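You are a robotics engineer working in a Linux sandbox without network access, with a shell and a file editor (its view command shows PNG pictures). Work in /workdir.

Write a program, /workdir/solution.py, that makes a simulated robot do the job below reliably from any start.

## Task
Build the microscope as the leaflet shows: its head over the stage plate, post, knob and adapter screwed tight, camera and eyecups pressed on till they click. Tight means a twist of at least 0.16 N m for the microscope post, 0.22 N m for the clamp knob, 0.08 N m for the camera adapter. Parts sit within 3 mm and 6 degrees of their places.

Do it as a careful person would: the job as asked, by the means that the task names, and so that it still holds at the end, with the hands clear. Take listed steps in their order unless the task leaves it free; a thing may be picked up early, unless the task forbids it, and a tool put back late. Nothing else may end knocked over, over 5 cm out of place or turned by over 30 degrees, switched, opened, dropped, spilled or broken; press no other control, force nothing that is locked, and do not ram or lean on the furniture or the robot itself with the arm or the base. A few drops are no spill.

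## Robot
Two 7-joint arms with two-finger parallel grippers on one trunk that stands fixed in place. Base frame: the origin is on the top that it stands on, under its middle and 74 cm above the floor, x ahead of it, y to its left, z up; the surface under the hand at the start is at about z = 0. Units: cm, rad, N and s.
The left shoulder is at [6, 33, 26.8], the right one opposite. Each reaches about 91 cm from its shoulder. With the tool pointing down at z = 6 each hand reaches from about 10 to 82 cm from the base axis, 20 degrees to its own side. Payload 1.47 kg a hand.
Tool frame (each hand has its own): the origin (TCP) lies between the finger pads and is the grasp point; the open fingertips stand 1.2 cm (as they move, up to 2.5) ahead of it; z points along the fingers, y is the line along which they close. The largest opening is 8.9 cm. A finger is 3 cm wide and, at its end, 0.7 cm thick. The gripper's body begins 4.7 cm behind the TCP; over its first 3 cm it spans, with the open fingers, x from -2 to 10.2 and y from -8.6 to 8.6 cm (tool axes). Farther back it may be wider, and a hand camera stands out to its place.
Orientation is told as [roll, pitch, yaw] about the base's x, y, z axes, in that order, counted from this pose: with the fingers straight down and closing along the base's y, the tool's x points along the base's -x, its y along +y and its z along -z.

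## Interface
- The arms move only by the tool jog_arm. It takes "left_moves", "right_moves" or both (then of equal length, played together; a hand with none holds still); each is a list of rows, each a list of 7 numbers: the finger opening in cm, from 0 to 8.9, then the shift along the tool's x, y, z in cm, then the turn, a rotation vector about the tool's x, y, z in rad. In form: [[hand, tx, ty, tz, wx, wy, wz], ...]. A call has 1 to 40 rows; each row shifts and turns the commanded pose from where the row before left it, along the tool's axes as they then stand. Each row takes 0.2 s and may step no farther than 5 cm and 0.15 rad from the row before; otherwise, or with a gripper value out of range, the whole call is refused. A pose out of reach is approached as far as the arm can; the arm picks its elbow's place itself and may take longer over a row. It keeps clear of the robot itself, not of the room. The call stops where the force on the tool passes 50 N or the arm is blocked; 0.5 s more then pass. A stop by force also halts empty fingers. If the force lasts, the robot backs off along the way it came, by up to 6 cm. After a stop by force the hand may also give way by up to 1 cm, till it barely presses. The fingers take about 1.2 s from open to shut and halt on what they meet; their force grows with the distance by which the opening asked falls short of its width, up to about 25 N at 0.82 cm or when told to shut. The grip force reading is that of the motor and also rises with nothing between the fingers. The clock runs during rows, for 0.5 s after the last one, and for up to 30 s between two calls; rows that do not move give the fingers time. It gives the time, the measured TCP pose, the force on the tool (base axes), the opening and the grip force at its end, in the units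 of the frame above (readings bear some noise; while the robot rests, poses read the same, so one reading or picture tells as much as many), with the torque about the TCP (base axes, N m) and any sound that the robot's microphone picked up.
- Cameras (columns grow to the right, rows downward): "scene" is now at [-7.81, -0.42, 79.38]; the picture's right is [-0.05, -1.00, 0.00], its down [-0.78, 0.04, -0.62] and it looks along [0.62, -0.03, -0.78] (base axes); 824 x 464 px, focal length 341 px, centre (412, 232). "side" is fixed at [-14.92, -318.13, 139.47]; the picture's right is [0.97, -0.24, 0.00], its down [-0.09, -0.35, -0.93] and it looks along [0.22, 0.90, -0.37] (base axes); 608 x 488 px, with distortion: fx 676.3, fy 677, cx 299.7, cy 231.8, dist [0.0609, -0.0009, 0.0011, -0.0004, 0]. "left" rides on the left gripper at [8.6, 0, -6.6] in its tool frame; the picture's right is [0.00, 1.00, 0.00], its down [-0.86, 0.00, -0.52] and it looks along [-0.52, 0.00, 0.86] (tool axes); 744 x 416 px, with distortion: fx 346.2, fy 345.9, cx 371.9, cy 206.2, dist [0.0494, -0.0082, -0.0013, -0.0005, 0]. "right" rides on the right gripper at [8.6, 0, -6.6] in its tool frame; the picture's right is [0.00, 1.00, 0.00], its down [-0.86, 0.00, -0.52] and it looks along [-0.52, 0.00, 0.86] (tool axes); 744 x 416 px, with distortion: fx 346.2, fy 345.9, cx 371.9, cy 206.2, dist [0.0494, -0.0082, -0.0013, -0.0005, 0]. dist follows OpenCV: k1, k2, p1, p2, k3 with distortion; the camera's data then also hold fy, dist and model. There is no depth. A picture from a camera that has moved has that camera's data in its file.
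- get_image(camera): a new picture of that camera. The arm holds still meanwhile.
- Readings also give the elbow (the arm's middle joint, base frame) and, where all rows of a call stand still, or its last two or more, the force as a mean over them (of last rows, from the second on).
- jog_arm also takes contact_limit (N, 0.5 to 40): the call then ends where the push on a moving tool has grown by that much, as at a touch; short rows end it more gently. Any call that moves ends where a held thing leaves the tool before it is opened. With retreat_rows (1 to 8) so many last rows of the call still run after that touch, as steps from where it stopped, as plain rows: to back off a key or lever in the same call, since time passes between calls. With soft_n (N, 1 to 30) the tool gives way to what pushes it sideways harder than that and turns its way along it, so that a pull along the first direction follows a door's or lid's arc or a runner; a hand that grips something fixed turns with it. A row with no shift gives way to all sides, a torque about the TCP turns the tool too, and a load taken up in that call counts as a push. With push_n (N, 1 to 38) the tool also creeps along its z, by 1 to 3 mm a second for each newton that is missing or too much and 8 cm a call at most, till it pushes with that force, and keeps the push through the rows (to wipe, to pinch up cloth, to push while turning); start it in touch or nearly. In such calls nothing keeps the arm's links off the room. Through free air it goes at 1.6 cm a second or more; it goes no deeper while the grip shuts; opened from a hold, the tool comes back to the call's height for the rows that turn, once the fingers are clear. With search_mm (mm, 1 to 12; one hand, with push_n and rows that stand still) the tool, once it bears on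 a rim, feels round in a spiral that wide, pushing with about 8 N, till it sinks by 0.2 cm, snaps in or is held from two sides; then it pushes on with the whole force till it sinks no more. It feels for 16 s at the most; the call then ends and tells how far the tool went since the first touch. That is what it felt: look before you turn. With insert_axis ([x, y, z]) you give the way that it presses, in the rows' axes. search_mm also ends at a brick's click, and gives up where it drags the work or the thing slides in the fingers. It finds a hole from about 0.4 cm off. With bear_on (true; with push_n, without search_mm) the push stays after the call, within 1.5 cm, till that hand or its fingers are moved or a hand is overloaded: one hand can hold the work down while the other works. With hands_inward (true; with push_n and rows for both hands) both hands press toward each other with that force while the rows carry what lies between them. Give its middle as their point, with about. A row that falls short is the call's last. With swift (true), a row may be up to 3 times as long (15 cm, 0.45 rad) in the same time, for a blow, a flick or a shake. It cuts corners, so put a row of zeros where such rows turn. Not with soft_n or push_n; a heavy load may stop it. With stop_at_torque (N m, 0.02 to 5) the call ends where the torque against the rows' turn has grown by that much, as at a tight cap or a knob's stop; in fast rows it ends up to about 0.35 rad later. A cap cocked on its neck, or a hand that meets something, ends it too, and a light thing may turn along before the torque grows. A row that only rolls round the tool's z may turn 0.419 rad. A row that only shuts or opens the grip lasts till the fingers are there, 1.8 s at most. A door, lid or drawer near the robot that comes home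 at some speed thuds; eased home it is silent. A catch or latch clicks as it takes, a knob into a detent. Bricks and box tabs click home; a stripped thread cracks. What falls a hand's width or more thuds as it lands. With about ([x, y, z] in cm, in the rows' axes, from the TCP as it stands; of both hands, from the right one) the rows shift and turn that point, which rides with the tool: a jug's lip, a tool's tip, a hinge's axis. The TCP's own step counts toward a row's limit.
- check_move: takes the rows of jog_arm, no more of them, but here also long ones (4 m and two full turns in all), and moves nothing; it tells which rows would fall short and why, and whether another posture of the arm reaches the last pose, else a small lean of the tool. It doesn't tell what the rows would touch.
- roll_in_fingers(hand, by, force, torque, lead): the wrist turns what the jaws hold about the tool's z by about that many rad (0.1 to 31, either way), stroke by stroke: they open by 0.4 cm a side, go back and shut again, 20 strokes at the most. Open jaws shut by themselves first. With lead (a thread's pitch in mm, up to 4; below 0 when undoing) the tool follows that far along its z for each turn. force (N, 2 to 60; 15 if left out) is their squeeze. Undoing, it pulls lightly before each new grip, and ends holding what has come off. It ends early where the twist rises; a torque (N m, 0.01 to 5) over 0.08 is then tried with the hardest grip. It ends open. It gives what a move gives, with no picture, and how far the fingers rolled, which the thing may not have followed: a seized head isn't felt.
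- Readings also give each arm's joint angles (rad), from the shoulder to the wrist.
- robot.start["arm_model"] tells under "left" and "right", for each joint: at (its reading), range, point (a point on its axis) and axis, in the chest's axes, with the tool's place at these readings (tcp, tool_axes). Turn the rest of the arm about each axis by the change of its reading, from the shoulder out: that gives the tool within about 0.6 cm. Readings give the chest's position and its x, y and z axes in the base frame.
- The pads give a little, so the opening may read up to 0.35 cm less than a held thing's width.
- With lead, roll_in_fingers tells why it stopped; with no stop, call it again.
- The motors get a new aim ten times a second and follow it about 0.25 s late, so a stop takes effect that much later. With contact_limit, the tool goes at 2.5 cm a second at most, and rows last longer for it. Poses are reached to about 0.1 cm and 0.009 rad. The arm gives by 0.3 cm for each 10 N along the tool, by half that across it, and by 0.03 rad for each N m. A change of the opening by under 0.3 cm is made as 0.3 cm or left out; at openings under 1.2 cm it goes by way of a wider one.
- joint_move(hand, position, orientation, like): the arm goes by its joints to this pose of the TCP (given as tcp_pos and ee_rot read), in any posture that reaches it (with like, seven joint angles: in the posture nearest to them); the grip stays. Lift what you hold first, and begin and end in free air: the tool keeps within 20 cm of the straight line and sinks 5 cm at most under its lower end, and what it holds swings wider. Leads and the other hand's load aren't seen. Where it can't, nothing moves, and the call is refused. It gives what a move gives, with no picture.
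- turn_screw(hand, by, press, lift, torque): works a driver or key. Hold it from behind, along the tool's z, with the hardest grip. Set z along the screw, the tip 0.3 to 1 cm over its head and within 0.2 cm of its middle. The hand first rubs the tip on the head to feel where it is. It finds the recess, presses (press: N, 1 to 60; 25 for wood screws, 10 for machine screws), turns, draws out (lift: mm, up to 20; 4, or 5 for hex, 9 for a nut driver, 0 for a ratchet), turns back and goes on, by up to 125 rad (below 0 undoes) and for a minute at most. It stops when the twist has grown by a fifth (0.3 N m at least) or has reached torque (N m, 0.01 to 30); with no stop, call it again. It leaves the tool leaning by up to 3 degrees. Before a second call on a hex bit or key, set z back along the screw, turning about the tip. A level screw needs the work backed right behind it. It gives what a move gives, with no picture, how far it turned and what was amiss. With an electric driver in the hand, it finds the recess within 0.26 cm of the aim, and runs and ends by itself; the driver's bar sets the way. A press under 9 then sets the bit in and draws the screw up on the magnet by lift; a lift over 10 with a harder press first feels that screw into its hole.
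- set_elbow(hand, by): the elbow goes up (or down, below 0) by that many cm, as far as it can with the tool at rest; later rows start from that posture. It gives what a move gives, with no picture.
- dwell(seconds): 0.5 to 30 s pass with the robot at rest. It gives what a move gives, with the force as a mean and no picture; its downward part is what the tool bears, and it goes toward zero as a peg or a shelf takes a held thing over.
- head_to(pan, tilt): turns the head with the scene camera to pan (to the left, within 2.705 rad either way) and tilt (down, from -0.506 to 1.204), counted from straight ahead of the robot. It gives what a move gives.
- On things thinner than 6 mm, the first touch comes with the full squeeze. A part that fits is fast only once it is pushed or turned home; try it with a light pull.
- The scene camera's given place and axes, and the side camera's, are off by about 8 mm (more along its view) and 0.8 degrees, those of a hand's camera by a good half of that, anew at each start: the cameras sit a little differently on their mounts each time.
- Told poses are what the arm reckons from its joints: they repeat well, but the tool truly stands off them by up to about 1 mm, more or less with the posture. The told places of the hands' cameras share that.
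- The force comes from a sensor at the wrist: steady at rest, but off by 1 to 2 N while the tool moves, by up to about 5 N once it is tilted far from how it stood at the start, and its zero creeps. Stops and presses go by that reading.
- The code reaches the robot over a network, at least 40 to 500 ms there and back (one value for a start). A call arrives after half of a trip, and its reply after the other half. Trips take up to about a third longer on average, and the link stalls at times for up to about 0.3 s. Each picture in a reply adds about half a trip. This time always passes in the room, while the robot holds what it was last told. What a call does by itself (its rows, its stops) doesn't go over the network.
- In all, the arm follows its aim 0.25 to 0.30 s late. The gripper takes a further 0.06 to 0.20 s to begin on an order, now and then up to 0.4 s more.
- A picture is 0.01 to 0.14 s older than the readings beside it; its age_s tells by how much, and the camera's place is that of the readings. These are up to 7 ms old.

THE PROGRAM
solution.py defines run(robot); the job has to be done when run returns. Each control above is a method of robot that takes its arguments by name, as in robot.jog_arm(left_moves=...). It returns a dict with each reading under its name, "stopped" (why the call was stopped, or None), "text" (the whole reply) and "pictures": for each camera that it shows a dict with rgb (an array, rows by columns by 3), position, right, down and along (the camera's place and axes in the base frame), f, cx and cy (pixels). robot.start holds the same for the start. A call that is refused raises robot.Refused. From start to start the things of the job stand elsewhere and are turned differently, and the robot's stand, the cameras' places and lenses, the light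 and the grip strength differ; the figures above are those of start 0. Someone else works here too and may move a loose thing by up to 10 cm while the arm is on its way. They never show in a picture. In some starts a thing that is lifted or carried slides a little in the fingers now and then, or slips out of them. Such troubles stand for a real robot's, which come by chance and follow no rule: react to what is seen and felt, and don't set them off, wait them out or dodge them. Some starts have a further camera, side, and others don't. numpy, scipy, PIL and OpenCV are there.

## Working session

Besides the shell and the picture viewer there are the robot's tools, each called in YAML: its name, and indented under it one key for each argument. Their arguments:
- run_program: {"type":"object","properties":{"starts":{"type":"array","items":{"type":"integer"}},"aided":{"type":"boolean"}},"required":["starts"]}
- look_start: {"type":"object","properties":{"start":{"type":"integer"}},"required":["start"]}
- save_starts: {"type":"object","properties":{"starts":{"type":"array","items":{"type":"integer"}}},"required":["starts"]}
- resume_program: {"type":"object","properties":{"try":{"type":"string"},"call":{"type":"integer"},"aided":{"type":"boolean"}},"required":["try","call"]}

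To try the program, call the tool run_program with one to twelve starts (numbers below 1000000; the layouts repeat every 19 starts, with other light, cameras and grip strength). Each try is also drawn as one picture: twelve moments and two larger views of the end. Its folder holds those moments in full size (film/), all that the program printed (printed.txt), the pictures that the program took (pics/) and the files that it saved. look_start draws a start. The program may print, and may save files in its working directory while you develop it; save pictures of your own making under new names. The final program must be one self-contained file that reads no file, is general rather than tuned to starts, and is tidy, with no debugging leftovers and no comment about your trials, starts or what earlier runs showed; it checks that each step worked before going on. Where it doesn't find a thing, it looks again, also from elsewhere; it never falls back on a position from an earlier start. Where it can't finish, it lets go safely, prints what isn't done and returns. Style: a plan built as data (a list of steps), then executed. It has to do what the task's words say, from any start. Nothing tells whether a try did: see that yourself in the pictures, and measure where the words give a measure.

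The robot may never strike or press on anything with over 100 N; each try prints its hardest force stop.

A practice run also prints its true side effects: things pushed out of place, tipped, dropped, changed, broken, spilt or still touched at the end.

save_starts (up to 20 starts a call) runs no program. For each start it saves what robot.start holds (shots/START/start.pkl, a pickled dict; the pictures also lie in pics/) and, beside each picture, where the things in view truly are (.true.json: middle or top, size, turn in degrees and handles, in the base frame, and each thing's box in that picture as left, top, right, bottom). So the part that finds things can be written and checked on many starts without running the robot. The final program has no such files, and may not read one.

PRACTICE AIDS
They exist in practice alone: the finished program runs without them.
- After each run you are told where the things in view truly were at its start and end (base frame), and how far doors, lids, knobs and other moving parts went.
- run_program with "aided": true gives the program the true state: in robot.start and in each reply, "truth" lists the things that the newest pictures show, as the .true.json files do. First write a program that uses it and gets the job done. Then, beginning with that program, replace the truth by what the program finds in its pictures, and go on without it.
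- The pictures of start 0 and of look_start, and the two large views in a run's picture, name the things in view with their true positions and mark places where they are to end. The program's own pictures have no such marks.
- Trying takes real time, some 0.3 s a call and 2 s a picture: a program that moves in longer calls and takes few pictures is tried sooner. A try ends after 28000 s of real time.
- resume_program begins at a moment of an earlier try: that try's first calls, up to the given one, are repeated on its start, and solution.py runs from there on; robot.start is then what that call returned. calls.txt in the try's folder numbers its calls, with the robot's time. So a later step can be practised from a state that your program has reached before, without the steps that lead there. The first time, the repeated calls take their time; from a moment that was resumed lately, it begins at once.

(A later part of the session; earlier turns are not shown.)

```bash
cd /workdir && cat src/g_grips.py src/h_plan.py
```

```text
# ---------------------------------------------------------------- grips

SPREADS = (1.4, 0.8)
APPROACH = 7.0
LIFT = 5.0
REGRIP_COST, SPARE_COST = 2.5, 6.0
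SLACK = 0.4  # a part may be let go this far over the ground, where the fingers come down first
GIVE = {'eyecup': 1.0}  # rubber is squeezed by only so much; crushed flat, it jumps away as it springs back
LAMP_BEAM = unit((0.63, 0, -0.77))


@dataclass(frozen=True, eq=False)
class Grip:
    """The tool's pose in a part's frame, the part's width there, and how little the grip is liked.

    `roll` is the turn about the part's own axis that the closing fingers will take out.
    """
    T: np.ndarray
    width: float
    cost: float
    roll: float = 0.0

    @property
    def closed(self):
        return Grip(turned(-Z * self.roll) @ self.T, self.width, self.cost)

    @property
    def axial(self):
        return self.T[2, 2] < -0.999


def pinch(width, lean, corner, x, z, cost=0.0, frame=np.eye(4)):
    """The two grips, camera ahead and behind, whose fingers lean from the z axis of a frame in the part by `lean`.

    They close along the frame's y. The point of the fingertips' edge that is `corner` off its middle (above 0: the
    upper side) lies at x and z.
    """
    T = frame @ pose((x, 0, z), spin(Y * lean) @ TOOL_DOWN) @ pose((-corner, 0, -fingertip(width)))
    return [Grip(T @ turned(Z * flip), width, cost) for flip in (0, PI)]


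def round_grips(width, tip, low, leans, liked=0.0):
    """Grips on a round part from straight above, tips at height `tip`, and leaning, their low corner at `low`."""
    return [pinch(width, 0, 0, 0, tip, liked)[0],
            *(grip for lean in leans
              for grip in pinch(width, lean, -1.5, max(0.25, 1.4 - 1.7 * lean), low, 0.3 + lean))]


def lamp_grips():
    """From above on the head and slanted on the foot, for the socket; the others free a lamp from a tight place."""
    grips = pinch(1.8, 0, 0, 1.9, 5.2, 1.0)
    for side in (turned(Z * PI / 2), turned(-Z * PI / 2)):
        for lean, z in ((0.5, 2.5), (0.65, 2.8), (0.8, 3.1), (0.95, 3.3)):
            grips += pinch(1.17, lean, 1.5, -0.42, z, 1.5 * abs(lean - 0.8), side)
        for x, shallow in ((-0.42, 1.0), (-0.15, 2.0), (0.18, 4.0)):
            for lean, corner, z, cost in ((1.0, 1.5, 1.6, 1), (1.3, 1.5, 3.3, 0), (1.3, 1.5, 1.8, 1),
                                          (PI / 2, 0, 2.1, 0), (PI / 2, 0, 3.3, 0.5), (PI / 2, 0, 0.3, 1),
                                          (1.85, -1.5, 0.6, 0), (1.85, -1.5, 1.9, 0.5),
                                          (2.2, -1.5, 0.9, 0.5), (2.2, -1.5, 2.2, 1)):
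                grips += pinch(1.17, lean, corner, x, z, shallow + cost, side)
        for lean, corner, z in ((1.2, 1.5, 7.0), (PI / 2, 0, 6.0), (1.95, -1.5, 5.0)):
            grips += pinch(3.35, lean, corner, -0.45, z, 4.0, pose(X * 1.42) @ side)
    for lean, z in ((0.8, 3.1), (1.1, 3.3), (1.4, 3.3)):
        grips += pinch(1.17, lean, 1.5, -0.42, z, 3.0, turned(Z * PI))
    for up in (Y, -Y):
        head = pose((1.61, 0, 6.66), np.c_[np.cross(LAMP_BEAM, up), LAMP_BEAM, up])
        for outward in (0, 0.7):
            for z, cost in ((-0.55, 3.0), (-0.3, 5.0)):
                grips += pinch(2.58, 0, 0, outward * up[1], z, cost, head)
    return grips


def focus_arm_grips():
    """Across the focus knobs, from the collar to the block's front, across the block's top, and across the collar."""
    grips = pinch(3.8, 0, 0, 3.25, 5.05, 3.0)
    for lean in (0, -0.3, 0.3, -0.6, 0.6):
        sin, cos, cost = math.sin(lean), math.cos(lean), 2 * abs(lean)
        grips += pinch(7.26, lean, 0, 3.25 - 1.5 * sin, 3.3 - 1.5 * cos, cost)
        grips += pinch(6.82, lean, 0, -1.3 * sin, 4.3 - 1.3 * cos, 1.0 + cost, pose(X * 1.45, spin(Z * PI / 2)))
    return grips + pinch(3.94, 0, 0, -0.3, 3.0, 3.0) + pinch(3.94, -0.5, 0, 0.1, 3.3, 3.0)


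GRIPS = {
    'stage plate': [pinch(5.8, 0, 0, 0, 0.38)[0], *pinch(5.8, 0.2, -1.5, 1.2, 0.12, 2.0)],
    'lamp': lamp_grips(),
    'post': [pinch(2.49, 0, 0, 0, 13.6)[0],
             *(grip for lean in (0.75, 0.9, 1.05, 1.2) for deep, cost in ((1.4, 0), (1.05, 1.0))
               for grip in pinch(2.49, lean, 1.5, -deep, 10.5, cost + abs(lean - 0.9)))],
    'sleeve': [pinch(3.34, 0, 0, 0, 8.0, 1.0)[0],
               *(grip for lean in (0.65, 0.8, 1.0, 1.2)
                 for grip in pinch(3.34, lean, 0, -1.3 * math.sin(lean), 8.6 - 1.3 * math.cos(lean), lean))],
    'focus arm': focus_arm_grips(),
    'knob': round_grips(3.56, 0.4, 0.15, (0.25, 0.5, 0.8)),
    'head': [grip for lean in (0, -0.25, -0.5) for grip in pinch(5.8, lean, 0, -0.6, 5.4, 2 * abs(lean))],
    'adapter': round_grips(3.4, 0.6, 0.3, (0.25, 0.5, 0.8)),
    'camera': round_grips(3.94, 0.7, 0.4, (0.25, 0.5, 0.8)),
    'eyepiece': round_grips(3.08, 2.1, 2.0, (0.5, 0.65, 0.8, 0.95, 1.1), 1.0),
    'eyecup': [pinch(3.44, 0, 0, 0, 0.2, 1.0)[0],
               *(grip for lean in (0.5, 0.65, 0.8, 0.95, 1.1)
                 for grip in pinch(3.44, lean, -1.5, 0, 0.15, 0.3 + lean))],
}


# Where else the fingers can close on a part: its width, a point between the pads, the way they close, and the roll.
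SITES = {
    'stage plate': [(5.8, 0.4 * Z, Y, 0)],
    'lamp': [*((1.17 * (math.cos(roll) + abs(math.sin(roll))), z * Z, spin(Z * roll) @ way, roll)
               for z in (0.8, 2.6) for way in (X, Y) for roll in (-0.56, -0.28, 0, 0.28, 0.56)),
             *((1.76, (1.95, 0, 6.25), spin(LAMP_BEAM * k * PI / 6) @ Y, 0) for k in range(6))],
    'post': [(2.49, z * Z, Y, 0) for z in (5.0, 8.4, 12.0)],
    'sleeve': [(3.34, z * Z, Y, 0) for z in (3.0, 5.5, 8.0)],
    'focus arm': [(7.26, (3.25, 0, 3.3), Y, 0), (6.85, (1.45, 0, 4.0), X, 0), (6.0, (2.8, 0, 3.0), Z, 0),
                  (3.94, (0, 0, 3.0), Y, 0), (6.78, (8.42, 0, 0.9), Y, 0)],
    'knob': [(3.56, 0.9 * Z, Y, 0)],
    'head': [*((5.8, (x, 0, z), Y, 0) for x in (-1.8, 0.3) for z in (5.3, 7.5)),
             (5.02, 2 * Z, X, 0), (5.02, 2 * Z, Y, 0),
             *((3.6, apply(BRIDGE, y * Y), BRIDGE[:3, 0], 0) for y in (-3.2, 3.2))],
    'adapter': [(3.4, 1.45 * Z, Y, 0)],
    'camera': [(3.94, 1.85 * Z, Y, 0)],
    'eyepiece': [(3.08, 3.0 * Z, Y, 0)],
    'eyecup': [(3.44, 0.74 * Z, Y, 0)],
}


def alike(kind, T):
    """The poses in which a part looks the same as at T."""
    return np.array([T @ turned(Z * yaw) for yaw in (np.arange(24) * PI / 12 if kind in ROUND else [0.0])])


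def backed(tools, distance):
    return tools @ pose((0, 0, -distance))


@cache
def spare_grips(kind):
    """Grips from all sides, for a part that lies awkwardly."""
    found = []
    for width, at, closing, roll in SITES[kind]:
        grips = []
        for lean, flip, x in product(np.arange(16) * PI / 8, (0, PI), (-1, 0, 1)):
            site = pose(at, swing(Y, closing) @ spin(Y * lean) @ spin(Z * flip))
            cost = SPARE_COST + abs(x) + 3 * abs(roll)
            grips += [Grip(site @ pose((x, 0, depth - fingertip(width))), width, cost + shallow, roll)
                      for depth, shallow in ((0.3, 3.0), (0.8, 1.0), (1.5, 0.0))]
        tools, balls = np.array([grip.T for grip in grips]), gripper_balls(width)
        room = np.min([clearance(MODELS[kind], carried(balls, backed(tools, distance)), balls[:, 3], 0.0)
                       for distance in (0, 1.5, 3)], 0)
        found += [grip for grip, free in zip(grips, room > -0.08) if free]
    return found


@dataclass
class Access:
    """For each of several tool poses: its cost, the opening to come and go with, and the postures short of it."""
    cost: np.ndarray
    opening: np.ndarray
    open_joints: np.ndarray
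    shut_joints: np.ndarray


def access(bench, hands, tools, width, lead, but):
    """How each hand gets at tool poses: with open fingers along the tool, and with a part along the vector `lead`."""
    def least_room(poses, opening):
        return bench.gripper_room(np.concatenate(poses), opening, but).reshape(len(poses), -1).min(0)

    openings = np.minimum(width + np.array(SPREADS), WIDE_OPEN)
    index = np.flatnonzero(tools[:, 2, 2] < 0.1)
    index = index[least_room([tools[index]], width) > -0.06] if len(index) else index
    opening = np.zeros(len(tools))
    results = [Access(np.full(len(tools), np.inf), opening, *np.zeros((2, len(tools), 7))) for _ in hands]
    if len(index):
        near = tools[index]
        opened = np.array([least_room([backed(near, d) for d in (0, 1, 2.2, 4, APPROACH)], o) for o in openings])
        stops = np.linspace(0 * lead, lead, 3 + int(np.linalg.norm(lead) / 2.5))
        shut = least_room([shifted(near, stop) for stop in stops], width)
        ends = np.minimum(least_room([backed(near, APPROACH)], openings[0]), least_room([shifted(near, lead)], width))
        squeeze = np.where(opened > 0.03, 1.5 * ramp(opened, 0.8, 0.03) + np.array([[0], [0.7]]), np.inf)
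        tight = squeeze.min(0) + 2 * ramp(shut, 0.1, -0.06) + ramp(ends, 2, 0.7)
        opening[index] = openings[squeeze.argmin(0)]
        free = np.isfinite(tight) & (shut > -0.06) & (ends > 0.7)
        index, tight = index[free], tight[free]
    for hand, result in zip(hands, results) if len(index) else ():
        joints, cost = bench.postures(hand, tools[index])
        result.open_joints[index], open_cost = bench.postures(hand, backed(tools[index], APPROACH), joints)
        result.shut_joints[index], shut_cost = bench.postures(hand, shifted(tools[index], lead), joints)
        result.cost[index] = tight + np.max([cost, open_cost, shut_cost], 0)
    return results


def grip_costs(bench, kind, poses, lead, grips, but):
    """The cost of holding a part at each of the poses, as an array over grips, hands and poses."""
    variants = np.concatenate([alike(kind, T) for T in poses])
    costs, widths = np.zeros((len(grips), 2, len(poses))), np.array([grip.width for grip in grips])
    for width in np.unique(widths):
        same = np.flatnonzero(widths == width)
        results = access(bench, bench.hands, np.concatenate([variants @ grips[i].T for i in same]), width, lead, but)
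        for h, result in enumerate(results):
            costs[same, h] = result.cost.reshape(len(same), len(poses), -1).min(-1)
    return costs + np.array([grip.cost / 2 for grip in grips])[:, None, None]


def free_poses(bench, thing, rest, spot_count=12):
    """Poses on level ground, with room around them, at which a part can be put down; and how cramped each is."""
    kind, mat, base = thing.kind, bench.one('mat'), bench.one('base')
    solids = bench.solids([thing, mat, base]) + base.solids()[1:]
    spots = apply(mat.T, [(x, y, 0) for x in np.arange(-16.5, 13, 1.5) for y in np.arange(-45, 46, 1.5)])[:, :2]
    around = spots[:, None] + 2.9 * np.array([(1, 1), (1, -1), (-1, 1), (-1, -1)])
    spots = np.c_[spots, bench.ground(spots)][np.ptp(bench.ground(around), axis=1) == 0]
    room = clearance(solids, (spots + 0.3 * Z)[:, None], np.zeros(1), 9.0)
    worth, poses = np.where(room > 3, room - 0.08 * np.linalg.norm(spots[:, :2] - (50, 0), axis=1), -np.inf), []
    for stop in thing.stops[1:]:  # a part that keeps being put down is tried elsewhere
        worth[np.linalg.norm(spots - Thing(kind, stop).middle(), axis=1) < 5] = -np.inf
    while spot_count and np.isfinite(worth).any():
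        spot, spot_count = spots[worth.argmax()], spot_count - 1
        worth[np.linalg.norm(spots - spot, axis=1) < 6] = -np.inf
        poses += [pose(spot) @ turned(Z * yaw) @ rest
                  for yaw in ([0.0] if kind in ROUND and abs(rest[2, 2]) > 0.99 else np.arange(12) * PI / 6)]
    poses, balls = np.reshape(poses, (-1, 4, 4)), model_balls(kind)
    footprints = carried(balls, poses)[..., :2]
    heights = np.concatenate([bench.ground(footprints + 0.9 * np.array(d)) for d in ((1, 1), (-1, -1))], 1)
    room = clearance(solids, carried(balls, poses), balls[:, 3], 5.0)
    fits = (np.ptp(heights, axis=1) == 0) & (room > 0.9)
    return poses[fits], 2 * ramp(room[fits], 5, 0.9)


@dataclass
class Leg:
    """A leg of a part's way: the hand and grip that take it, and the pose that it is brought to, in a seat or free."""
    cost: float
    thing: Thing
    hand: Hand = None
    grip: Grip = None
    T: np.ndarray = None
    in_seat: bool = False


def way_out(thing):
    """The straight way on which a part is lifted from where it is."""
    return thing.T[:3, 2] * (thing.sunk + 1.5) if thing.sunk else LIFT * Z


def taking_costs(bench, thing, but=(), spare=False):
    """The cost of taking a part from where it is, as an array over its usual or its spare grips, and hands."""
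    grips = spare_grips(thing.kind) if spare else GRIPS[thing.kind]
    failures = np.array([[thing.failed.count((hand, grip)) for hand in bench.hands] for grip in grips])
    return grip_costs(bench, thing.kind, [thing.T], way_out(thing), grips, [thing, *but])[..., 0] + failures ** 2


def best_leg(bench, thing, costs, poses, seat_count):
    """The leg of least cost, from an array over the usual grips, hands and poses; the first poses are in the seat."""
    grip, hand, index = np.unravel_index(costs.argmin(), costs.shape)
    return Leg(costs.min(), thing, bench.hands[hand], GRIPS[thing.kind][grip], poses[index], index < seat_count)


def fit_for(kind, rest, grips, taking):
    """The indices of the few grips with which each hand can best both take a part and put it down at a rest."""
    tools = alike(kind, rest) @ np.array([grip.closed.T for grip in grips])[:, None]

    def stays_clear(index):
        balls = gripper_balls(grips[index].width + SPREADS[-1])
        return (carried(balls, tools[index])[..., 2] - balls[:, 3]).min(1).max() > 0

    return sorted({index for costs in taking.T + 12 * ramp(tools[..., 2, 2].min(1), -0.7, 0)
                   for index in islice(filter(stays_clear, np.argsort(costs)[:np.isfinite(costs).sum()]), 4)})


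def legs_aside(bench, thing, grips, taking):
    """Legs that put a part down at a free place, lying as usefully as the grips allow; the best first."""
    for rest in useful_rests(thing):
        rest = shifted(rest, SLACK * Z)
        used = fit_for(thing.kind, rest, grips, taking)
        poses, cramped = free_poses(bench, thing, rest) if used else ((), ())
        if len(poses):
            there = grip_costs(bench, thing.kind, poses, LIFT * Z, [grips[i].closed for i in used], [thing])
            costs = taking[used, :, None] + there + cramped + REGRIP_COST
            for i, hand, index in zip(*np.unravel_index(np.argsort(costs, None)[:8], costs.shape)):
                if np.isfinite(costs[i, hand, index]):
                    yield Leg(costs[i, hand, index], thing, bench.hands[hand], grips[used[i]], poses[index])


def leg_aside(bench, thing, spare=False):
    grips = spare_grips(thing.kind) if spare else GRIPS[thing.kind]
    return next(legs_aside(bench, thing, grips, taking_costs(bench, thing, spare=spare)), Leg(np.inf, thing))


def leg_to_a_stop(bench, thing, leaving, seat_stops):
    """The first leg of the best way to the seat on which a part is put down for new grips.

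    `leaving` holds the cost of each usual grip and hand at the seat.
    """
    grips, taking, rest = GRIPS[thing.kind], taking_costs(bench, thing), useful_rests(thing)[0]
    poses, cramped = free_poses(bench, thing, rest)
    poses, cramped = [*seat_stops, *poses], np.r_[np.ones(len(seat_stops)), cramped] + REGRIP_COST
    if not np.isfinite(taking).any() or not poses:
        return Leg(np.inf, thing)
    liked = [i for i, grip in enumerate(grips) if grip.cost <= 1 and grip.T[2, 2] < -0.5]
    used = sorted({*fit_for(thing.kind, rest, grips, taking), *liked})
    there = np.full((*taking.shape, len(poses)), np.inf)
    there[used] = grip_costs(bench, thing.kind, poses, LIFT * Z, [grips[i] for i in used], [thing])
    exits = leaving
    for _ in range(3):
        onward = there + cramped + (there + exits[..., None]).min((0, 1))
        exits = np.minimum(leaving, onward.min(-1))
    return best_leg(bench, thing, taking[..., None] + onward, poses, len(seat_stops))


def leg_to_hold(bench, things, axial):
    """The best hand and grip for holding one of the things where it is."""
    legs = []
    for thing in things:
        costs = taking_costs(bench, thing)
        costs[[axial and not grip.axial for grip in GRIPS[thing.kind]]] = np.inf
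        legs.append(best_leg(bench, thing, costs[..., None], [thing.T], 1))
    return min(legs, key=lambda leg: leg.cost)


def leg_to_make_room(bench, things, spare=False):
    """The best leg that moves a loose part out of the fingers' way to the things; its cost is net of the gain."""
    hindered = min(20.0, *(taking_costs(bench, thing, spare=spare).min() for thing in things))
    legs = [Leg(np.inf, things[0])]
    for thing in things if hindered > 5 else ():
        for other in bench.loose():
            if other is not thing and np.linalg.norm(other.middle() - thing.middle()) < 17:
                gain = hindered - taking_costs(bench, thing, [other], spare).min()
                if gain > 3:
                    legs.append(leg_aside(bench, other))
                    legs[-1].cost -= gain + REGRIP_COST
    return min(legs, key=lambda leg: leg.cost)


def next_leg(bench, things, goal, lead, axial):
    """The next leg in bringing one of the things to a seat; with `axial`, the last grip must lie along its axis.

    The more awkward the plain ways are, the more kinds of way are weighed.
    """
    def best():
        return min(legs, key=lambda leg: leg.cost)

    kind = things[0].kind
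    leaving = grip_costs(bench, kind, [goal], lead, GRIPS[kind], things)[..., 0]
    leaving[[axial and not grip.axial for grip in GRIPS[kind]]] = np.inf
    legs = [best_leg(bench, thing, (taking_costs(bench, thing) + leaving)[..., None], [goal], 1) for thing in things]
    if best().cost > 7:
        clearing = leg_to_make_room(bench, things)
        if clearing.cost < 0:
            return clearing
        seat_stops = [goal @ turned(Z * k * PI / 2) for k in (1, 2, 3) if kind == 'lamp']
        legs += [leg_to_a_stop(bench, thing, leaving, seat_stops) for thing in things]
    if best().cost > 18 and np.isfinite(leaving).any():
        legs += [leg_aside(bench, thing, spare=True) for thing in things]
        for leg in legs[-len(things):]:
            leg.cost += leaving.min() + 2 * REGRIP_COST
    return best() if best().cost < np.inf else leg_to_make_room(bench, things, spare=True)
# ---------------------------------------------------------------- the plan


@dataclass(frozen=True, eq=False)
class Step:
    """A part goes to the pose `seat` in the frame of its host, the last `depth` cm of the way along its own axis.

    It is set in, screwed tight or pressed till it clicks; a thread or a catch first stops it `catch` cm short.
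    """
    name: str
    kind: str
    host: str
    seat: np.ndarray
    depth: float
    join: str = 'set'
    catch: float = 0.0
    pitch: float = 0.0
    torque: float = 0.0

    @property
    def lead(self):
        """How far over its seat the part is brought, so that it stays clear even if it has slid in the fingers."""
        return self.depth + 4.0


@dataclass(frozen=True, eq=False)
class Swing:
    """A built part is swung about its upright axis until its point `mark` is over the base's middle line.

    It is led by one of the `handles`; the screw of the step `clamp` is slackened meanwhile.
    """
    name: str
    part: str
    mark: tuple
    handles: tuple
    clamp: Step = None


SIDES = (('left', 1), ('right', -1))
CLAMP = Step('clamp knob', 'knob', 'post', pose((0, 0, 17.0)), 1.05, 'screw', 0.75, 0.125, 0.22)
PLAN = [
    Step('stage plate', 'stage plate', 'base', pose((STAGE_X, 0, BASE_TOP)), 0.3),
    *(Step(f'{side} lamp', 'lamp', 'base', pose((STAGE_X, s * SOCKET_Y, BASE_TOP), spin(-s * Z * PI / 2)), 1.4)
      for side, s in SIDES),
    Step('post', 'post', 'base', pose((STUD_X, 0, BASE_TOP)), 1.15, 'screw', 0.45, 0.15, 0.16),
    Step('sleeve', 'sleeve', 'post', pose(), 18.05),
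    Step('focus arm', 'focus arm', 'post', pose((0, 0, 11.0)), 7.05),
    CLAMP,
    Swing('focus arm over the stage', 'focus arm', (8.42, 0, 0), ('focus arm',), CLAMP),
    Step('head', 'head', 'focus arm', pose((8.42, 0, -2.2)), 4.0),
    Step('camera adapter', 'adapter', 'head', pose((0, 0, 8.8)), 0.8, 'screw', 0.25, 0.125, 0.08),
    Step('camera', 'camera', 'camera adapter', pose((0, 0, 3.0)), 0.78, 'click', 0.2),
    *(Step(f'{side} eyepiece', 'eyepiece', 'head', BRIDGE @ pose((0, s * TUBE_Y, TUBE_END - 1.8)), 1.8)
      for side, s in SIDES),
    Swing('head straight', 'head', (9.2, 0, 13.2), ('left eyepiece', 'right eyepiece')),
    *(Step(f'{side} eyecup', 'eyecup', f'{side} eyepiece', pose((0, 0, 4.37)), 0.63, 'click', 0.22)
      for side, _ in SIDES),
    Swing('head straight at the end', 'head', (9.2, 0, 13.2), ('left eyecup', 'right eyecup')),
]
```

```bash
cd /workdir && cat dev/env.py; echo ------; cat dev/t69.py; echo ------; cat dev/t32.py; echo -----; cat dev/t68.py; echo ----; cat build.py; ls runs | tail -30
```

```text
import sys,glob,os; os.chdir('/workdir'); sys.path.insert(0,'/workdir'); sys.path.insert(0,'/workdir/dev')
from tools import *
for _f in sorted(glob.glob('src/*.py')): exec(compile(open(_f).read(),_f,'exec'))
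np.set_printoptions(precision=2,suppress=True,linewidth=200)
def overlay(v,items,size=400,pad=14,centre=None):
    O=[(Outline(v,S,T),T) for S,T in items]; pts=[o.locate(T)[0] for o,T in O if len(o.points)]
    if not pts: return np.zeros((size,size,3),np.uint8)
    at=np.vstack(pts)
    lo=np.maximum(at.min(0)-pad,0).astype(int); hi=np.minimum(at.max(0)+pad,v.size).astype(int); k=size/max(hi-lo)
    im=cv2.resize((255*(v.raw[lo[1]:hi[1],lo[0]:hi[0]]/255.)**0.6).astype(np.uint8),None,fx=k,fy=k,interpolation=cv2.INTER_CUBIC)
    for p in at: cv2.circle(im,tuple((((p-lo)*k-0.5)*16).astype(int)),12,(255,40,0),-1,cv2.LINE_AA,4)
    return im
def rundir(run):
    a=str(run).split('_'); return glob.glob(f'/workdir/runs/{int(a[0]):03d}_start'+(a[1] if len(a)>1 else '*'))[0]
def getlog(run):
    d=rundir(run); log=pickle.load(open(d+'/log.pkl','rb'))
    files=sorted(f for f in glob.glob(d+'/pics/*.png') if not os.path.basename(f).startswith('000_')); files.sort(key=lambda f:int(os.path.basename(f).split('_')[0])); k=0
    k=len(files)-sum(len(r['pictures']) for n,a,r in log[1:] if isinstance(r,dict) and r.get('pictures'))
    class Lazy(dict):
        def __missing__(s,key):
            if key=='rgb': return np.array(Image.open(s['file']).convert('RGB'))
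            raise KeyError(key)
    for c,p in list((log[0][2].get('pictures') or {}).items()): log[0][2]['pictures'][c]=Lazy(p,file=f'{d}/pics/000_{c}.png')
    for name,a,rep in log[1:]:
        if isinstance(rep,dict) and rep.get('pictures'):
            for c,p in list(rep['pictures'].items()):
                rep['pictures'][c]=Lazy(p,file=files[k]); assert files[k].endswith(c+'.png'),(files[k],c); k+=1
    return log
def start_of(run): return int(rundir(run).split('start')[-1])
class Replay:
    class Refused(Exception): pass
    class End(BaseException): pass
    def __init__(s,run,upto=None): s.log=getlog(run); s.start=s.log[0][2]; s.n=0; s.upto=upto or len(s.log)-1
    def __getattr__(s,name):
        def call(**k):
            s.n+=1
            if s.n>s.upto: raise s.End('end')
            nm,a,rep=s.log[s.n]
            if nm!=name: raise s.End(f'diverged at {s.n}: {name} vs {nm}')
            if isinstance(rep,str): raise s.Refused(rep)
            return rep
        return call
def pics_of(log): return [(i,a['camera'],rep['pictures'][a['camera']],rep) for i,(n,a,rep) in enumerate(log) if n=='get_image']

SURVEYS=['6_0']+[f'7_{s}' for s in range(20,31)]+[f'8_{s}' for s in range(32,38)]
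NAMES={'stage plate':'stage plate','spot lamp':'lamp','spacer sleeve':'sleeve','focus arm':'focus arm','microscope head':'head','eyepiece':'eyepiece','microscope post':'post','clamp knob':'knob','eyecup':'eyecup','camera adapter':'adapter','microscope camera':'camera','microscope leaflet':'leaflet','microscope base':'base'}
def survey_data(run):
    log=getlog(run); r=Replay(run); readings=dict(r.start); hands={s:Hand(r,s,readings) for s in('left','right')}; views={'left':[],'right':[]}
    tr=truth(start_of(run)%19); b=[t for t in tr if 'base' in t['name']][0]['centre']
    for i,c,p,rep in pics_of(log)[:14]:
        v=View(p); v.tool=v.told@inverse(CAMERA_MOUNT); v.screens=[s.moved(v.tool) for s in finger_solids(8.9)]; views[c].append(v)
    for c,h in hands.items():
        base,st=calibrate(h,views[c][:3],pose((b[0]+1,b[1]-1,0.7)))
        for v in views[c][3:]: v.set_mount(h.mount); v.set_white(h.white)
    return list(hands.values()),views,base,tr

exec(open('dev/rec.py').read().split('class Recorder')[0])
def note(*a): print(*[_fmt(x) for x in a])
def checkpoint(job,name): pass
def job_at(run,name):
    log=getlog(run); st=pickle.load(open(rundir(run)+'/check.pkl','rb'))[name]
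    start=log[0][2] if not os.path.exists(rundir(run)+'/origin.pkl') else pickle.load(open(rundir(run)+'/origin.pkl','rb'))[0]
    r=Replay(run); r.n=st['call']; return restore(r,st,start)
------
from drops import *
import env,time
_seek=env.seek_part
def seek(bench,chart,kind,known,fallen):
    r=_seek(bench,chart,kind,known,fallen); print('   ',kind,'fallen' if fallen else 'laid',Thing(kind,r[1]).middle(),r[1][2,:3],'%.2f'%r[0]); return r
env.seek_part=seek; env.note=lambda *a:None
run=sys.argv[1]
log=getlog(run); job=job_at(run,'stage plate'); b=job.bench; end=pickle.load(open(rundir(run)+'/check.pkl','rb'))['stage plate']['call']
views=views_at(run,job,0,end,log); b.things=b.things[:2]; job.lookout.find_things(views)
------
# regression of the survey on logged runs:  t32.py run,run..
from drops import *
import env
N=[]
def note(*a): N.append(a)
env.note=note
for run in sys.argv[1].split(','):
    log=getlog(run); job=job_at(run,'stage plate'); b=job.bench; end=pickle.load(open(rundir(run)+'/check.pkl','rb'))['stage plate']['call']
    views=views_at(run,job,0,end,log); b.things=b.things[:2]; N.clear(); things,sure=job.lookout.find_things(views)
    tr=truth(start_of(run)%19); out=[]
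    for th,n in zip(things[2:],[n for n in N if n[0]=='found']):
        e=min(np.linalg.norm(th.middle()-t['centre']) for t in tr if NAMES.get(t['name'])==th.kind)
        if e>0.4 or n[3]<0.33: out.append(f'{th.kind} e{e:.1f} s{n[3]:.2f}')
    print(run,sure,out,flush=True)
-----
from drops import *
import env,time
run=sys.argv[1]
log=getlog(run); job=job_at(run,'stage plate'); b=job.bench; end=pickle.load(open(rundir(run)+'/check.pkl','rb'))['stage plate']['call']
views=views_at(run,job,0,end,log); things=b.things; b.things=things[:2]; mat=b.one('mat').T
chart=Chart(views,mat[:2,3]+(-30,-42),mat[:2,3]+(25,50),0.25,b.ground)
for kind in sys.argv[2:]:
    known=[t for t in things[1:] if t.kind not in('adapter','eyecup')]; others=[s for t in known for s in t.solids()]
    rest=usual_rests(kind)[0]
    for score,T in chart.seek([s.moved(rest) for s in MODELS[kind]],[0.0],24):
        th=Thing(kind,T@rest); ov=max((overlap(th,o),o.kind) for o in known)
        line=f'{kind} {score:.2f} {T[:2,3]} overlap {ov[0]:.1f} {ov[1]}'
        if ov[0]<0.8:
            vs=best_views(views,th,others)
            line+=' '+str([round(float(fit_loose(vs,kind,s,others,(6,3,2))[1]),2) for s in leanings(b,kind,th.T)])
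        print(line)
----
import sys,glob,re
parts=[open(f).read().strip('\n') for f in sorted(glob.glob('/workdir/src/*.py'))]
if sys.argv[1:]:
    parts+=[open('/workdir/dev/'+a+'.py').read().strip('\n') for a in sys.argv[1:]]
text='\n\n\n'.join(parts)+'\n'
if not sys.argv[1:]:
    text=re.sub(r'^ +(note|rep|checkpoint)\(.*\)\n','',text,flags=re.M)
open('/workdir/solution.py','w').write(text)
compile(text,'solution.py','exec')
043_start133
043_start134
043_start135
044_start135
044_start136
044_start138
044_start139
044_start140
044_start141
045_start135
046_start142
046_start143
046_start144
046_start145
046_start146
046_start147
047_start148
047_start149
047_start150
047_start151
047_start152
047_start153
049_start148
050_start148
051_start148
051_start155
051_start161
051_start162
051_start163
051_start168
```

```bash
cd /workdir && sed -n 1,110p src/c_vision.py
```

```text
# ---------------------------------------------------------------- vision

COLOURS = ('black', 'white', 'blue', 'red', 'metal', 'slate', 'green')
BLACK, WHITE, BLUE, METAL, SLATE = map(COLOURS.index, ('black', 'white', 'blue', 'metal', 'slate'))
TAKEN_FOR = {METAL: (WHITE, SLATE), WHITE: (METAL,), SLATE: (BLACK, METAL), BLACK: (SLATE,)}  # colours that look alike


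def ramp(value, low, high):
    return np.clip((value - low) / (high - low), 0, 1)


class View:
    """One picture with its camera, whose told pose `bias` and `mount` correct; `white` is how it reads white."""

    def __init__(self, picture, mount=np.eye(4), white=(180.0, 180.0, 180.0), bias=0.0):
        u, _, v = np.linalg.svd(np.array([picture['right'], picture['down'], picture['along']], float).T)
        self.told = pose(np.add(picture['position'], bias), u @ v)
        self.focal = np.array([picture['f'], picture.get('fy', picture['f'])], float)
        self.centre = np.array([picture['cx'], picture['cy']], float)
        self.distortion = np.array(picture.get('dist', [0.0] * 5), float)
        self.raw = np.asarray(picture['rgb'])[..., :3]
        self.size = np.array(self.raw.shape[1::-1])
        self.tool, self.screens = None, []
        self.set_mount(mount)
        self.set_white(white)

    def set_mount(self, mount):
        self.T = self.told @ mount
        self.eye = self.T[:3, 3]

    def set_white(self, white):
        self.rgb = cv2.GaussianBlur(self.raw.astype(np.float32), (0, 0), 0.6) / np.float32(white)
        r, g, b = cv2.split(cv2.GaussianBlur(self.rgb, (0, 0), 0.7))
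        light = (r + g + b) / 3
        green = ramp((g - np.maximum(r, b)) / (g + 0.1), 0.07, 0.17)
        blue = ramp((b - np.maximum(r, g)) / (b + 0.1), 0.10, 0.22)
        red = ramp((r - np.maximum(g, b)) / (r + 0.1), 0.2, 0.35)
        grey = (1 - green) * (1 - blue) * (1 - red)
        sand = ramp((r + g - 2 * b) / (r + g + 0.2), 0.035, 0.07)
        black = grey * (1 - ramp(light, 0.33, 0.48)) * (1 - sand * ramp(light, 0.15, 0.3))
        white = grey * ramp(light, 0.25, 0.45) * (1 - sand)
        metal = ramp(light, 0.1, 0.25) * (1 - blue) * (1 - red) * (1 - 0.7 * green) * (1 - 0.7 * sand)
        slate = grey * (1 - ramp(light, 0.5, 0.68)) * (1 - sand * ramp(light, 0.15, 0.3))
        self.colour = np.stack([black, white, blue, red, metal, slate, green])

    def project(self, points, T=None):
        p = apply(inverse(self.T if T is None else T), points)
        depth = np.maximum(p[..., 2], 1e-3)
        x, y = np.clip(p[..., 0] / depth, -1.6, 1.6), np.clip(p[..., 1] / depth, -1.6, 1.6)
        k1, k2, p1, p2, k3 = self.distortion
        rr = x * x + y * y
        gain = 1 + rr * (k1 + rr * (k2 + rr * k3))
        bent = [x * gain + 2 * p1 * x * y + p2 * (rr + 2 * x * x), y * gain + p1 * (rr + 2 * y * y) + 2 * p2 * x * y]
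        return np.stack(bent, -1) * self.focal + self.centre

    def rays(self, pixels):
        K = np.array([[self.focal[0], 0, self.centre[0]], [0, self.focal[1], self.centre[1]], [0, 0, 1]])
        flat = cv2.undistortPoints(np.asarray(pixels, float).reshape(-1, 1, 2), K, self.distortion).reshape(-1, 2)
        return unit(np.c_[flat, np.ones(len(flat))]) @ self.T[:3, :3].T

    def render(self, solids):
        """The index of the solid that each pixel shows (-1 for none), worked out coarsely."""
        u, v = np.meshgrid(np.arange(2, self.size[0], 4), np.arange(2, self.size[1], 4))
        index = first_hit(solids, self.eye, self.rays(np.stack([u, v], -1)))[2].reshape(u.shape)
        return cv2.resize(index.astype(np.int16), tuple(self.size), interpolation=cv2.INTER_NEAREST)

    def unexplained(self, solids):
        """Each colour's share, faded where one of the solids accounts for it."""
        due = np.array([COLOURS.index(s.colour) for s in solids] + [-1])[self.render(solids)]
        explained = [np.isin(due, (colour, *TAKEN_FOR.get(colour, ()))) for colour in range(len(COLOURS))]
        return self.colour * (1 - 0.75 * np.float32(explained))

    def inside(self, pixels, margin=3):
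        return ((pixels > margin) & (pixels < self.size - 1 - margin)).all(-1)

    def read(self, image, pixels):
        """Interpolated values of an image at a two-dimensional array of pixels."""
        grid = pixels.astype(np.float32) - np.float32(0.5)
        return cv2.remap(image, grid[..., 0], grid[..., 1], cv2.INTER_LINEAR, borderMode=cv2.BORDER_REPLICATE)


class Outline:
    """The edges of a model at pose T that one view can see, with the colour due on each side (-1: background)."""

    def __init__(self, view, solids, T, others=(), pitch=3.0):
        self.view = view
        eye = apply(inverse(T), view.eye)
        pixel = np.linalg.norm(eye) / view.focal[0]
        found = [s.edges(eye, pitch * pixel) for s in solids]
        points, along = (np.vstack([f[k] for f in found]) for k in (0, 1))
        owner = np.concatenate([np.full(len(f[0]), i) for i, f in enumerate(found)])
        depth, rays = np.linalg.norm(points - eye, axis=1), unit(points - eye)
        across = unit(np.cross(rays, along))
        keep = view.inside(view.project(apply(T, points))) & (np.abs((rays * along).sum(1)) < 0.97)
        colours = np.array([COLOURS.index(s.colour) for s in solids] + [-1])
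        screens = [s.moved(inverse(T)) for s in [*view.screens, *others]]
        sides = []
        for sign in (-1, 1):
            sides.append(first_hit(solids, eye, unit(rays + sign * across * 0.7 / view.focal[0])))
            keep &= first_hit(screens, eye, unit(rays + sign * across * 3.0 / view.focal[0]))[0] > depth - 0.3
        (t0, n0, i0), (t1, n1, i1) = sides
        keep &= np.maximum(t0, t1) > depth - 0.1
        keep &= (i0 == owner) | (i1 == owner)
        same = colours[i0] == colours[i1]
        keep &= ~same | ((n0 * n1).sum(1) < 0.8) & ~np.array([s.smooth for s in solids])[owner]
        self.points, self.across, self.owner = points[keep], across[keep], owner[keep]
        self.sides = np.c_[colours[i0], colours[i1]][keep]
        self.trust = np.where(same, 0.4, 1.0)[keep]
```

```bash
cd /workdir && sed -n 125,296p src/d_arms.py
```

```text
    def berth(self, joints):
        """Rods around the arm and its gripper in a posture, with room to spare."""
        frames = self.frames(joints)[0]
        rods = [rod('white', -30, 5, 13.0).moved(frames[6] @ self.rest)]
        for link, a, b, radius in self.stretches:
            beyond = unit(b - a) * (radius + 1)
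            rods.append(rod('white', a - beyond, b + beyond, radius + 3.2).moved(frames[link]))
        return rods

    def solve(self, tools, seeds=None):
        """Joint angles with the elbow up for each tool pose, and whether they reach it."""
        if seeds is None:
            wrist = tools[:, :3, 3] - 22 * tools[:, :3, 2] - self.points[1]
            joints = np.tile([0, 0.3, 0, 1.6, 0, 1.2, 0], (len(tools), 1))
            joints[:, 0] = np.arctan2(wrist[:, 1], wrist[:, 0]) * np.sign(self.axes[0, 2])
            now = self.tools(joints)[:, :3, :3]
            twist = now.transpose(0, 2, 1) @ tools[:, :3, :3]
            roll = np.arctan2(twist[:, 1, 0] - twist[:, 0, 1], twist[:, 0, 0] + twist[:, 1, 1])
            joints[:, 6] = roll * np.sign(self.axes[6] @ self.rest[:3, 2])
        else:
            joints = np.array(np.broadcast_to(seeds, (len(tools), 7)))
        error, busy = np.zeros(len(tools)), np.arange(len(tools))
        for _ in range(30):
            frames = self.frames(joints[busy])
            now = frames[:, 6] @ self.rest
            axes = np.einsum('nkij,kj->nki', frames[..., :3, :3], self.axes)
            points = np.einsum('nkij,kj->nki', frames[..., :3, :3], self.points) + frames[..., :3, 3]
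            jacobian = np.concatenate([np.cross(axes, now[:, None, :3, 3] - points) / 20, axes], 2)
            jacobian[:, 2] = 0
            miss = np.c_[(tools[busy, :3, 3] - now[:, :3, 3]) / 20,
                         spin_vector(tools[busy, :3, :3] @ now[:, :3, :3].transpose(0, 2, 1))]
            normal = jacobian.transpose(0, 2, 1) @ jacobian + 1e-3 * np.eye(6)
            step = (jacobian @ np.linalg.solve(normal, miss[..., None]))[..., 0]
            joints[busy] += step / np.maximum(1, np.abs(step).max(1, keepdims=True) / 0.5)
            joints[busy, 3] = np.clip(joints[busy, 3], 0.55, 3.05)
            error[busy] = np.linalg.norm(miss, axis=1)
            busy = busy[error[busy] > 2e-4]
            if not len(busy):
                break
        if seeds is None:
            joints[:, [4, 6]] = wrapped(joints[:, [4, 6]])
        within = ((joints > self.limits[:, 0] + 0.08) & (joints < self.limits[:, 1] - 0.08)).all(1)
        return joints, within & (error < 2e-3)


class Hand:
    """One arm's gripper and camera.

    `readings` is shared by both hands and holds the robot's latest reply; `bias` shifts what this arm reckons so that
    it agrees with the other arm; `berth` is the room that the arm takes up when it is parked.
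    """

    def __init__(self, robot, side, readings):
        self.robot, self.side, self.readings = robot, side, readings
        self.arm = Arm(robot.start, side)
        self.outward = 1 if side == 'left' else -1
        self.mount, self.white = np.eye(4), np.full(3, 180.0)
        self.bias, self.correction = np.zeros(3), np.eye(4)
        self.opening, self.loose_opening = WIDE_OPEN, WIDE_OPEN
        self.load, self.grip, self.load_width, self.least_width = None, None, 0.0, 0.0
        self.sounds, self.berth = '', []

    def reading(self, name):
        return np.array(self.readings[f'{self.side}_{name}'], float)

    @property
    def joints(self):
        return self.reading('joint angles')

    @property
    def width(self):
        return float(np.clip(self.reading('grip_width'), 0, WIDE_OPEN))

    @property
    def heard_click(self):
        return 'snap' in self.sounds or 'click' in self.sounds

    @property
    def told(self):
        return pose(self.reading('tcp_pos'), Rotation.from_euler('xyz', self.reading('ee_rot')).as_matrix() @ TOOL_DOWN)

    @property
    def T(self):
        """The tool's pose in the frame that this hand's camera measures in."""
        return self.correction @ self.told

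    def call(self, control, **arguments):
        try:
            reply = getattr(self.robot, control)(**arguments)
        except self.robot.Refused as refusal:
            raise NoWay(f'{control} was refused: {refusal}') from refusal
        self.readings.update(reply)
        self.sounds += str(reply.get('heard', ''))
        return reply

    def check_load(self):
        """Shut fingers tell a loss by their width; with a gentle hold, the robot's word is needed."""
        gently_held_and_gone = self.opening > 0 and 'left the tool' in (self.readings['stopped'] or '')
        if self.load and (self.width < self.least_width or gently_held_and_gone):
            raise Trouble(f'the {self.load.kind} has slipped')

    def look(self):
        picture = self.call('get_image', camera=self.side)['pictures'][self.side]
        view = View(picture, self.mount, self.white, self.bias)
        view.tool = view.told @ inverse(CAMERA_MOUNT)
        view.screens = [s.moved(view.tool) for s in finger_solids(self.width)]
        self.correction = view.tool @ inverse(self.told)
        return view

    def rows(self, way, stride=2.5, here=None):
        """The rows of jog_arm that take the tool straight through the poses of `way`."""
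        rows, here = [], self.T if here is None else here
        for goal in way:
            distance, angle = gap(here, goal)
            count = max(1, math.ceil(max(distance / stride, angle / min(0.12, 0.1 * stride))))
            stops = [between(here, goal, k / count) for k in range(count + 1)]
            for a, b in zip(stops, stops[1:]):
                step = inverse(a) @ b
                rows.append([self.opening, *map(float, step[:3, 3]), *map(float, spin_vector(step[:3, :3]))])
            here = goal
        return rows

    def jog(self, rows, **options):
        """Plays rows; returns why they were stopped, or None."""
        for first in range(0, len(rows), 40):
            stopped = self.call('jog_arm', **{f'{self.side}_moves': rows[first:first + 40]}, **options)['stopped']
            self.check_load()
            if stopped:
                return stopped
        return None

    def move(self, *way, stride=2.5, **options):
        return self.jog(self.rows(way, stride), **options)

    def still(self, count=1):
        return [[self.opening, 0, 0, 0, 0, 0, 0]] * count

    def press(self, direction, force, rows=3, **options):
        """Creeps along a direction of the base frame until the tool pushes with the force."""
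        return self.jog(self.still(rows), push_n=force, insert_axis=(self.T[:3, :3].T @ direction).tolist(), **options)

    def ease(self, direction):
        """Takes a push back; until then the arm's aim lies deeper than the tool, which would bend its next move."""
        self.press(direction, 2, 7)

    def rub(self, force, radius):
        """Pushes down while the tool spirals out and in again, giving way to what holds it from the side."""
        way = [shifted(self.T, spin(Z * k * PI / 6) @ X * radius * math.sin(k * PI / 36)) for k in range(1, 37)]
        self.move(*way, push_n=force, insert_axis=(self.T[:3, :3].T @ -Z).tolist(), soft_n=2)

    def set_opening(self, opening):
        if abs(opening - self.opening) > 0.05:
            self.opening = float(opening)
            self.jog(self.still())

    def swing_to(self, joints, splits=3):
        """Goes by the joints to a posture; a swing that is refused is made in two halves."""
        tool = self.arm.tools(joints)[0]
        angles = Rotation.from_matrix(tool[:3, :3] @ TOOL_DOWN).as_euler('xyz')
        self.correction = pose(self.bias)
        try:
            stopped = self.call('joint_move', hand=self.side, position=tool[:3, 3].tolist(),
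                                orientation=angles.tolist(), like=[float(q) for q in joints])['stopped']
        except NoWay:
            if not splits:
                raise
            for posture in ((self.joints + joints) / 2, joints):
                self.swing_to(posture, splits - 1)
            return
        self.check_load()
        if stopped:
            raise Trouble(stopped)
```

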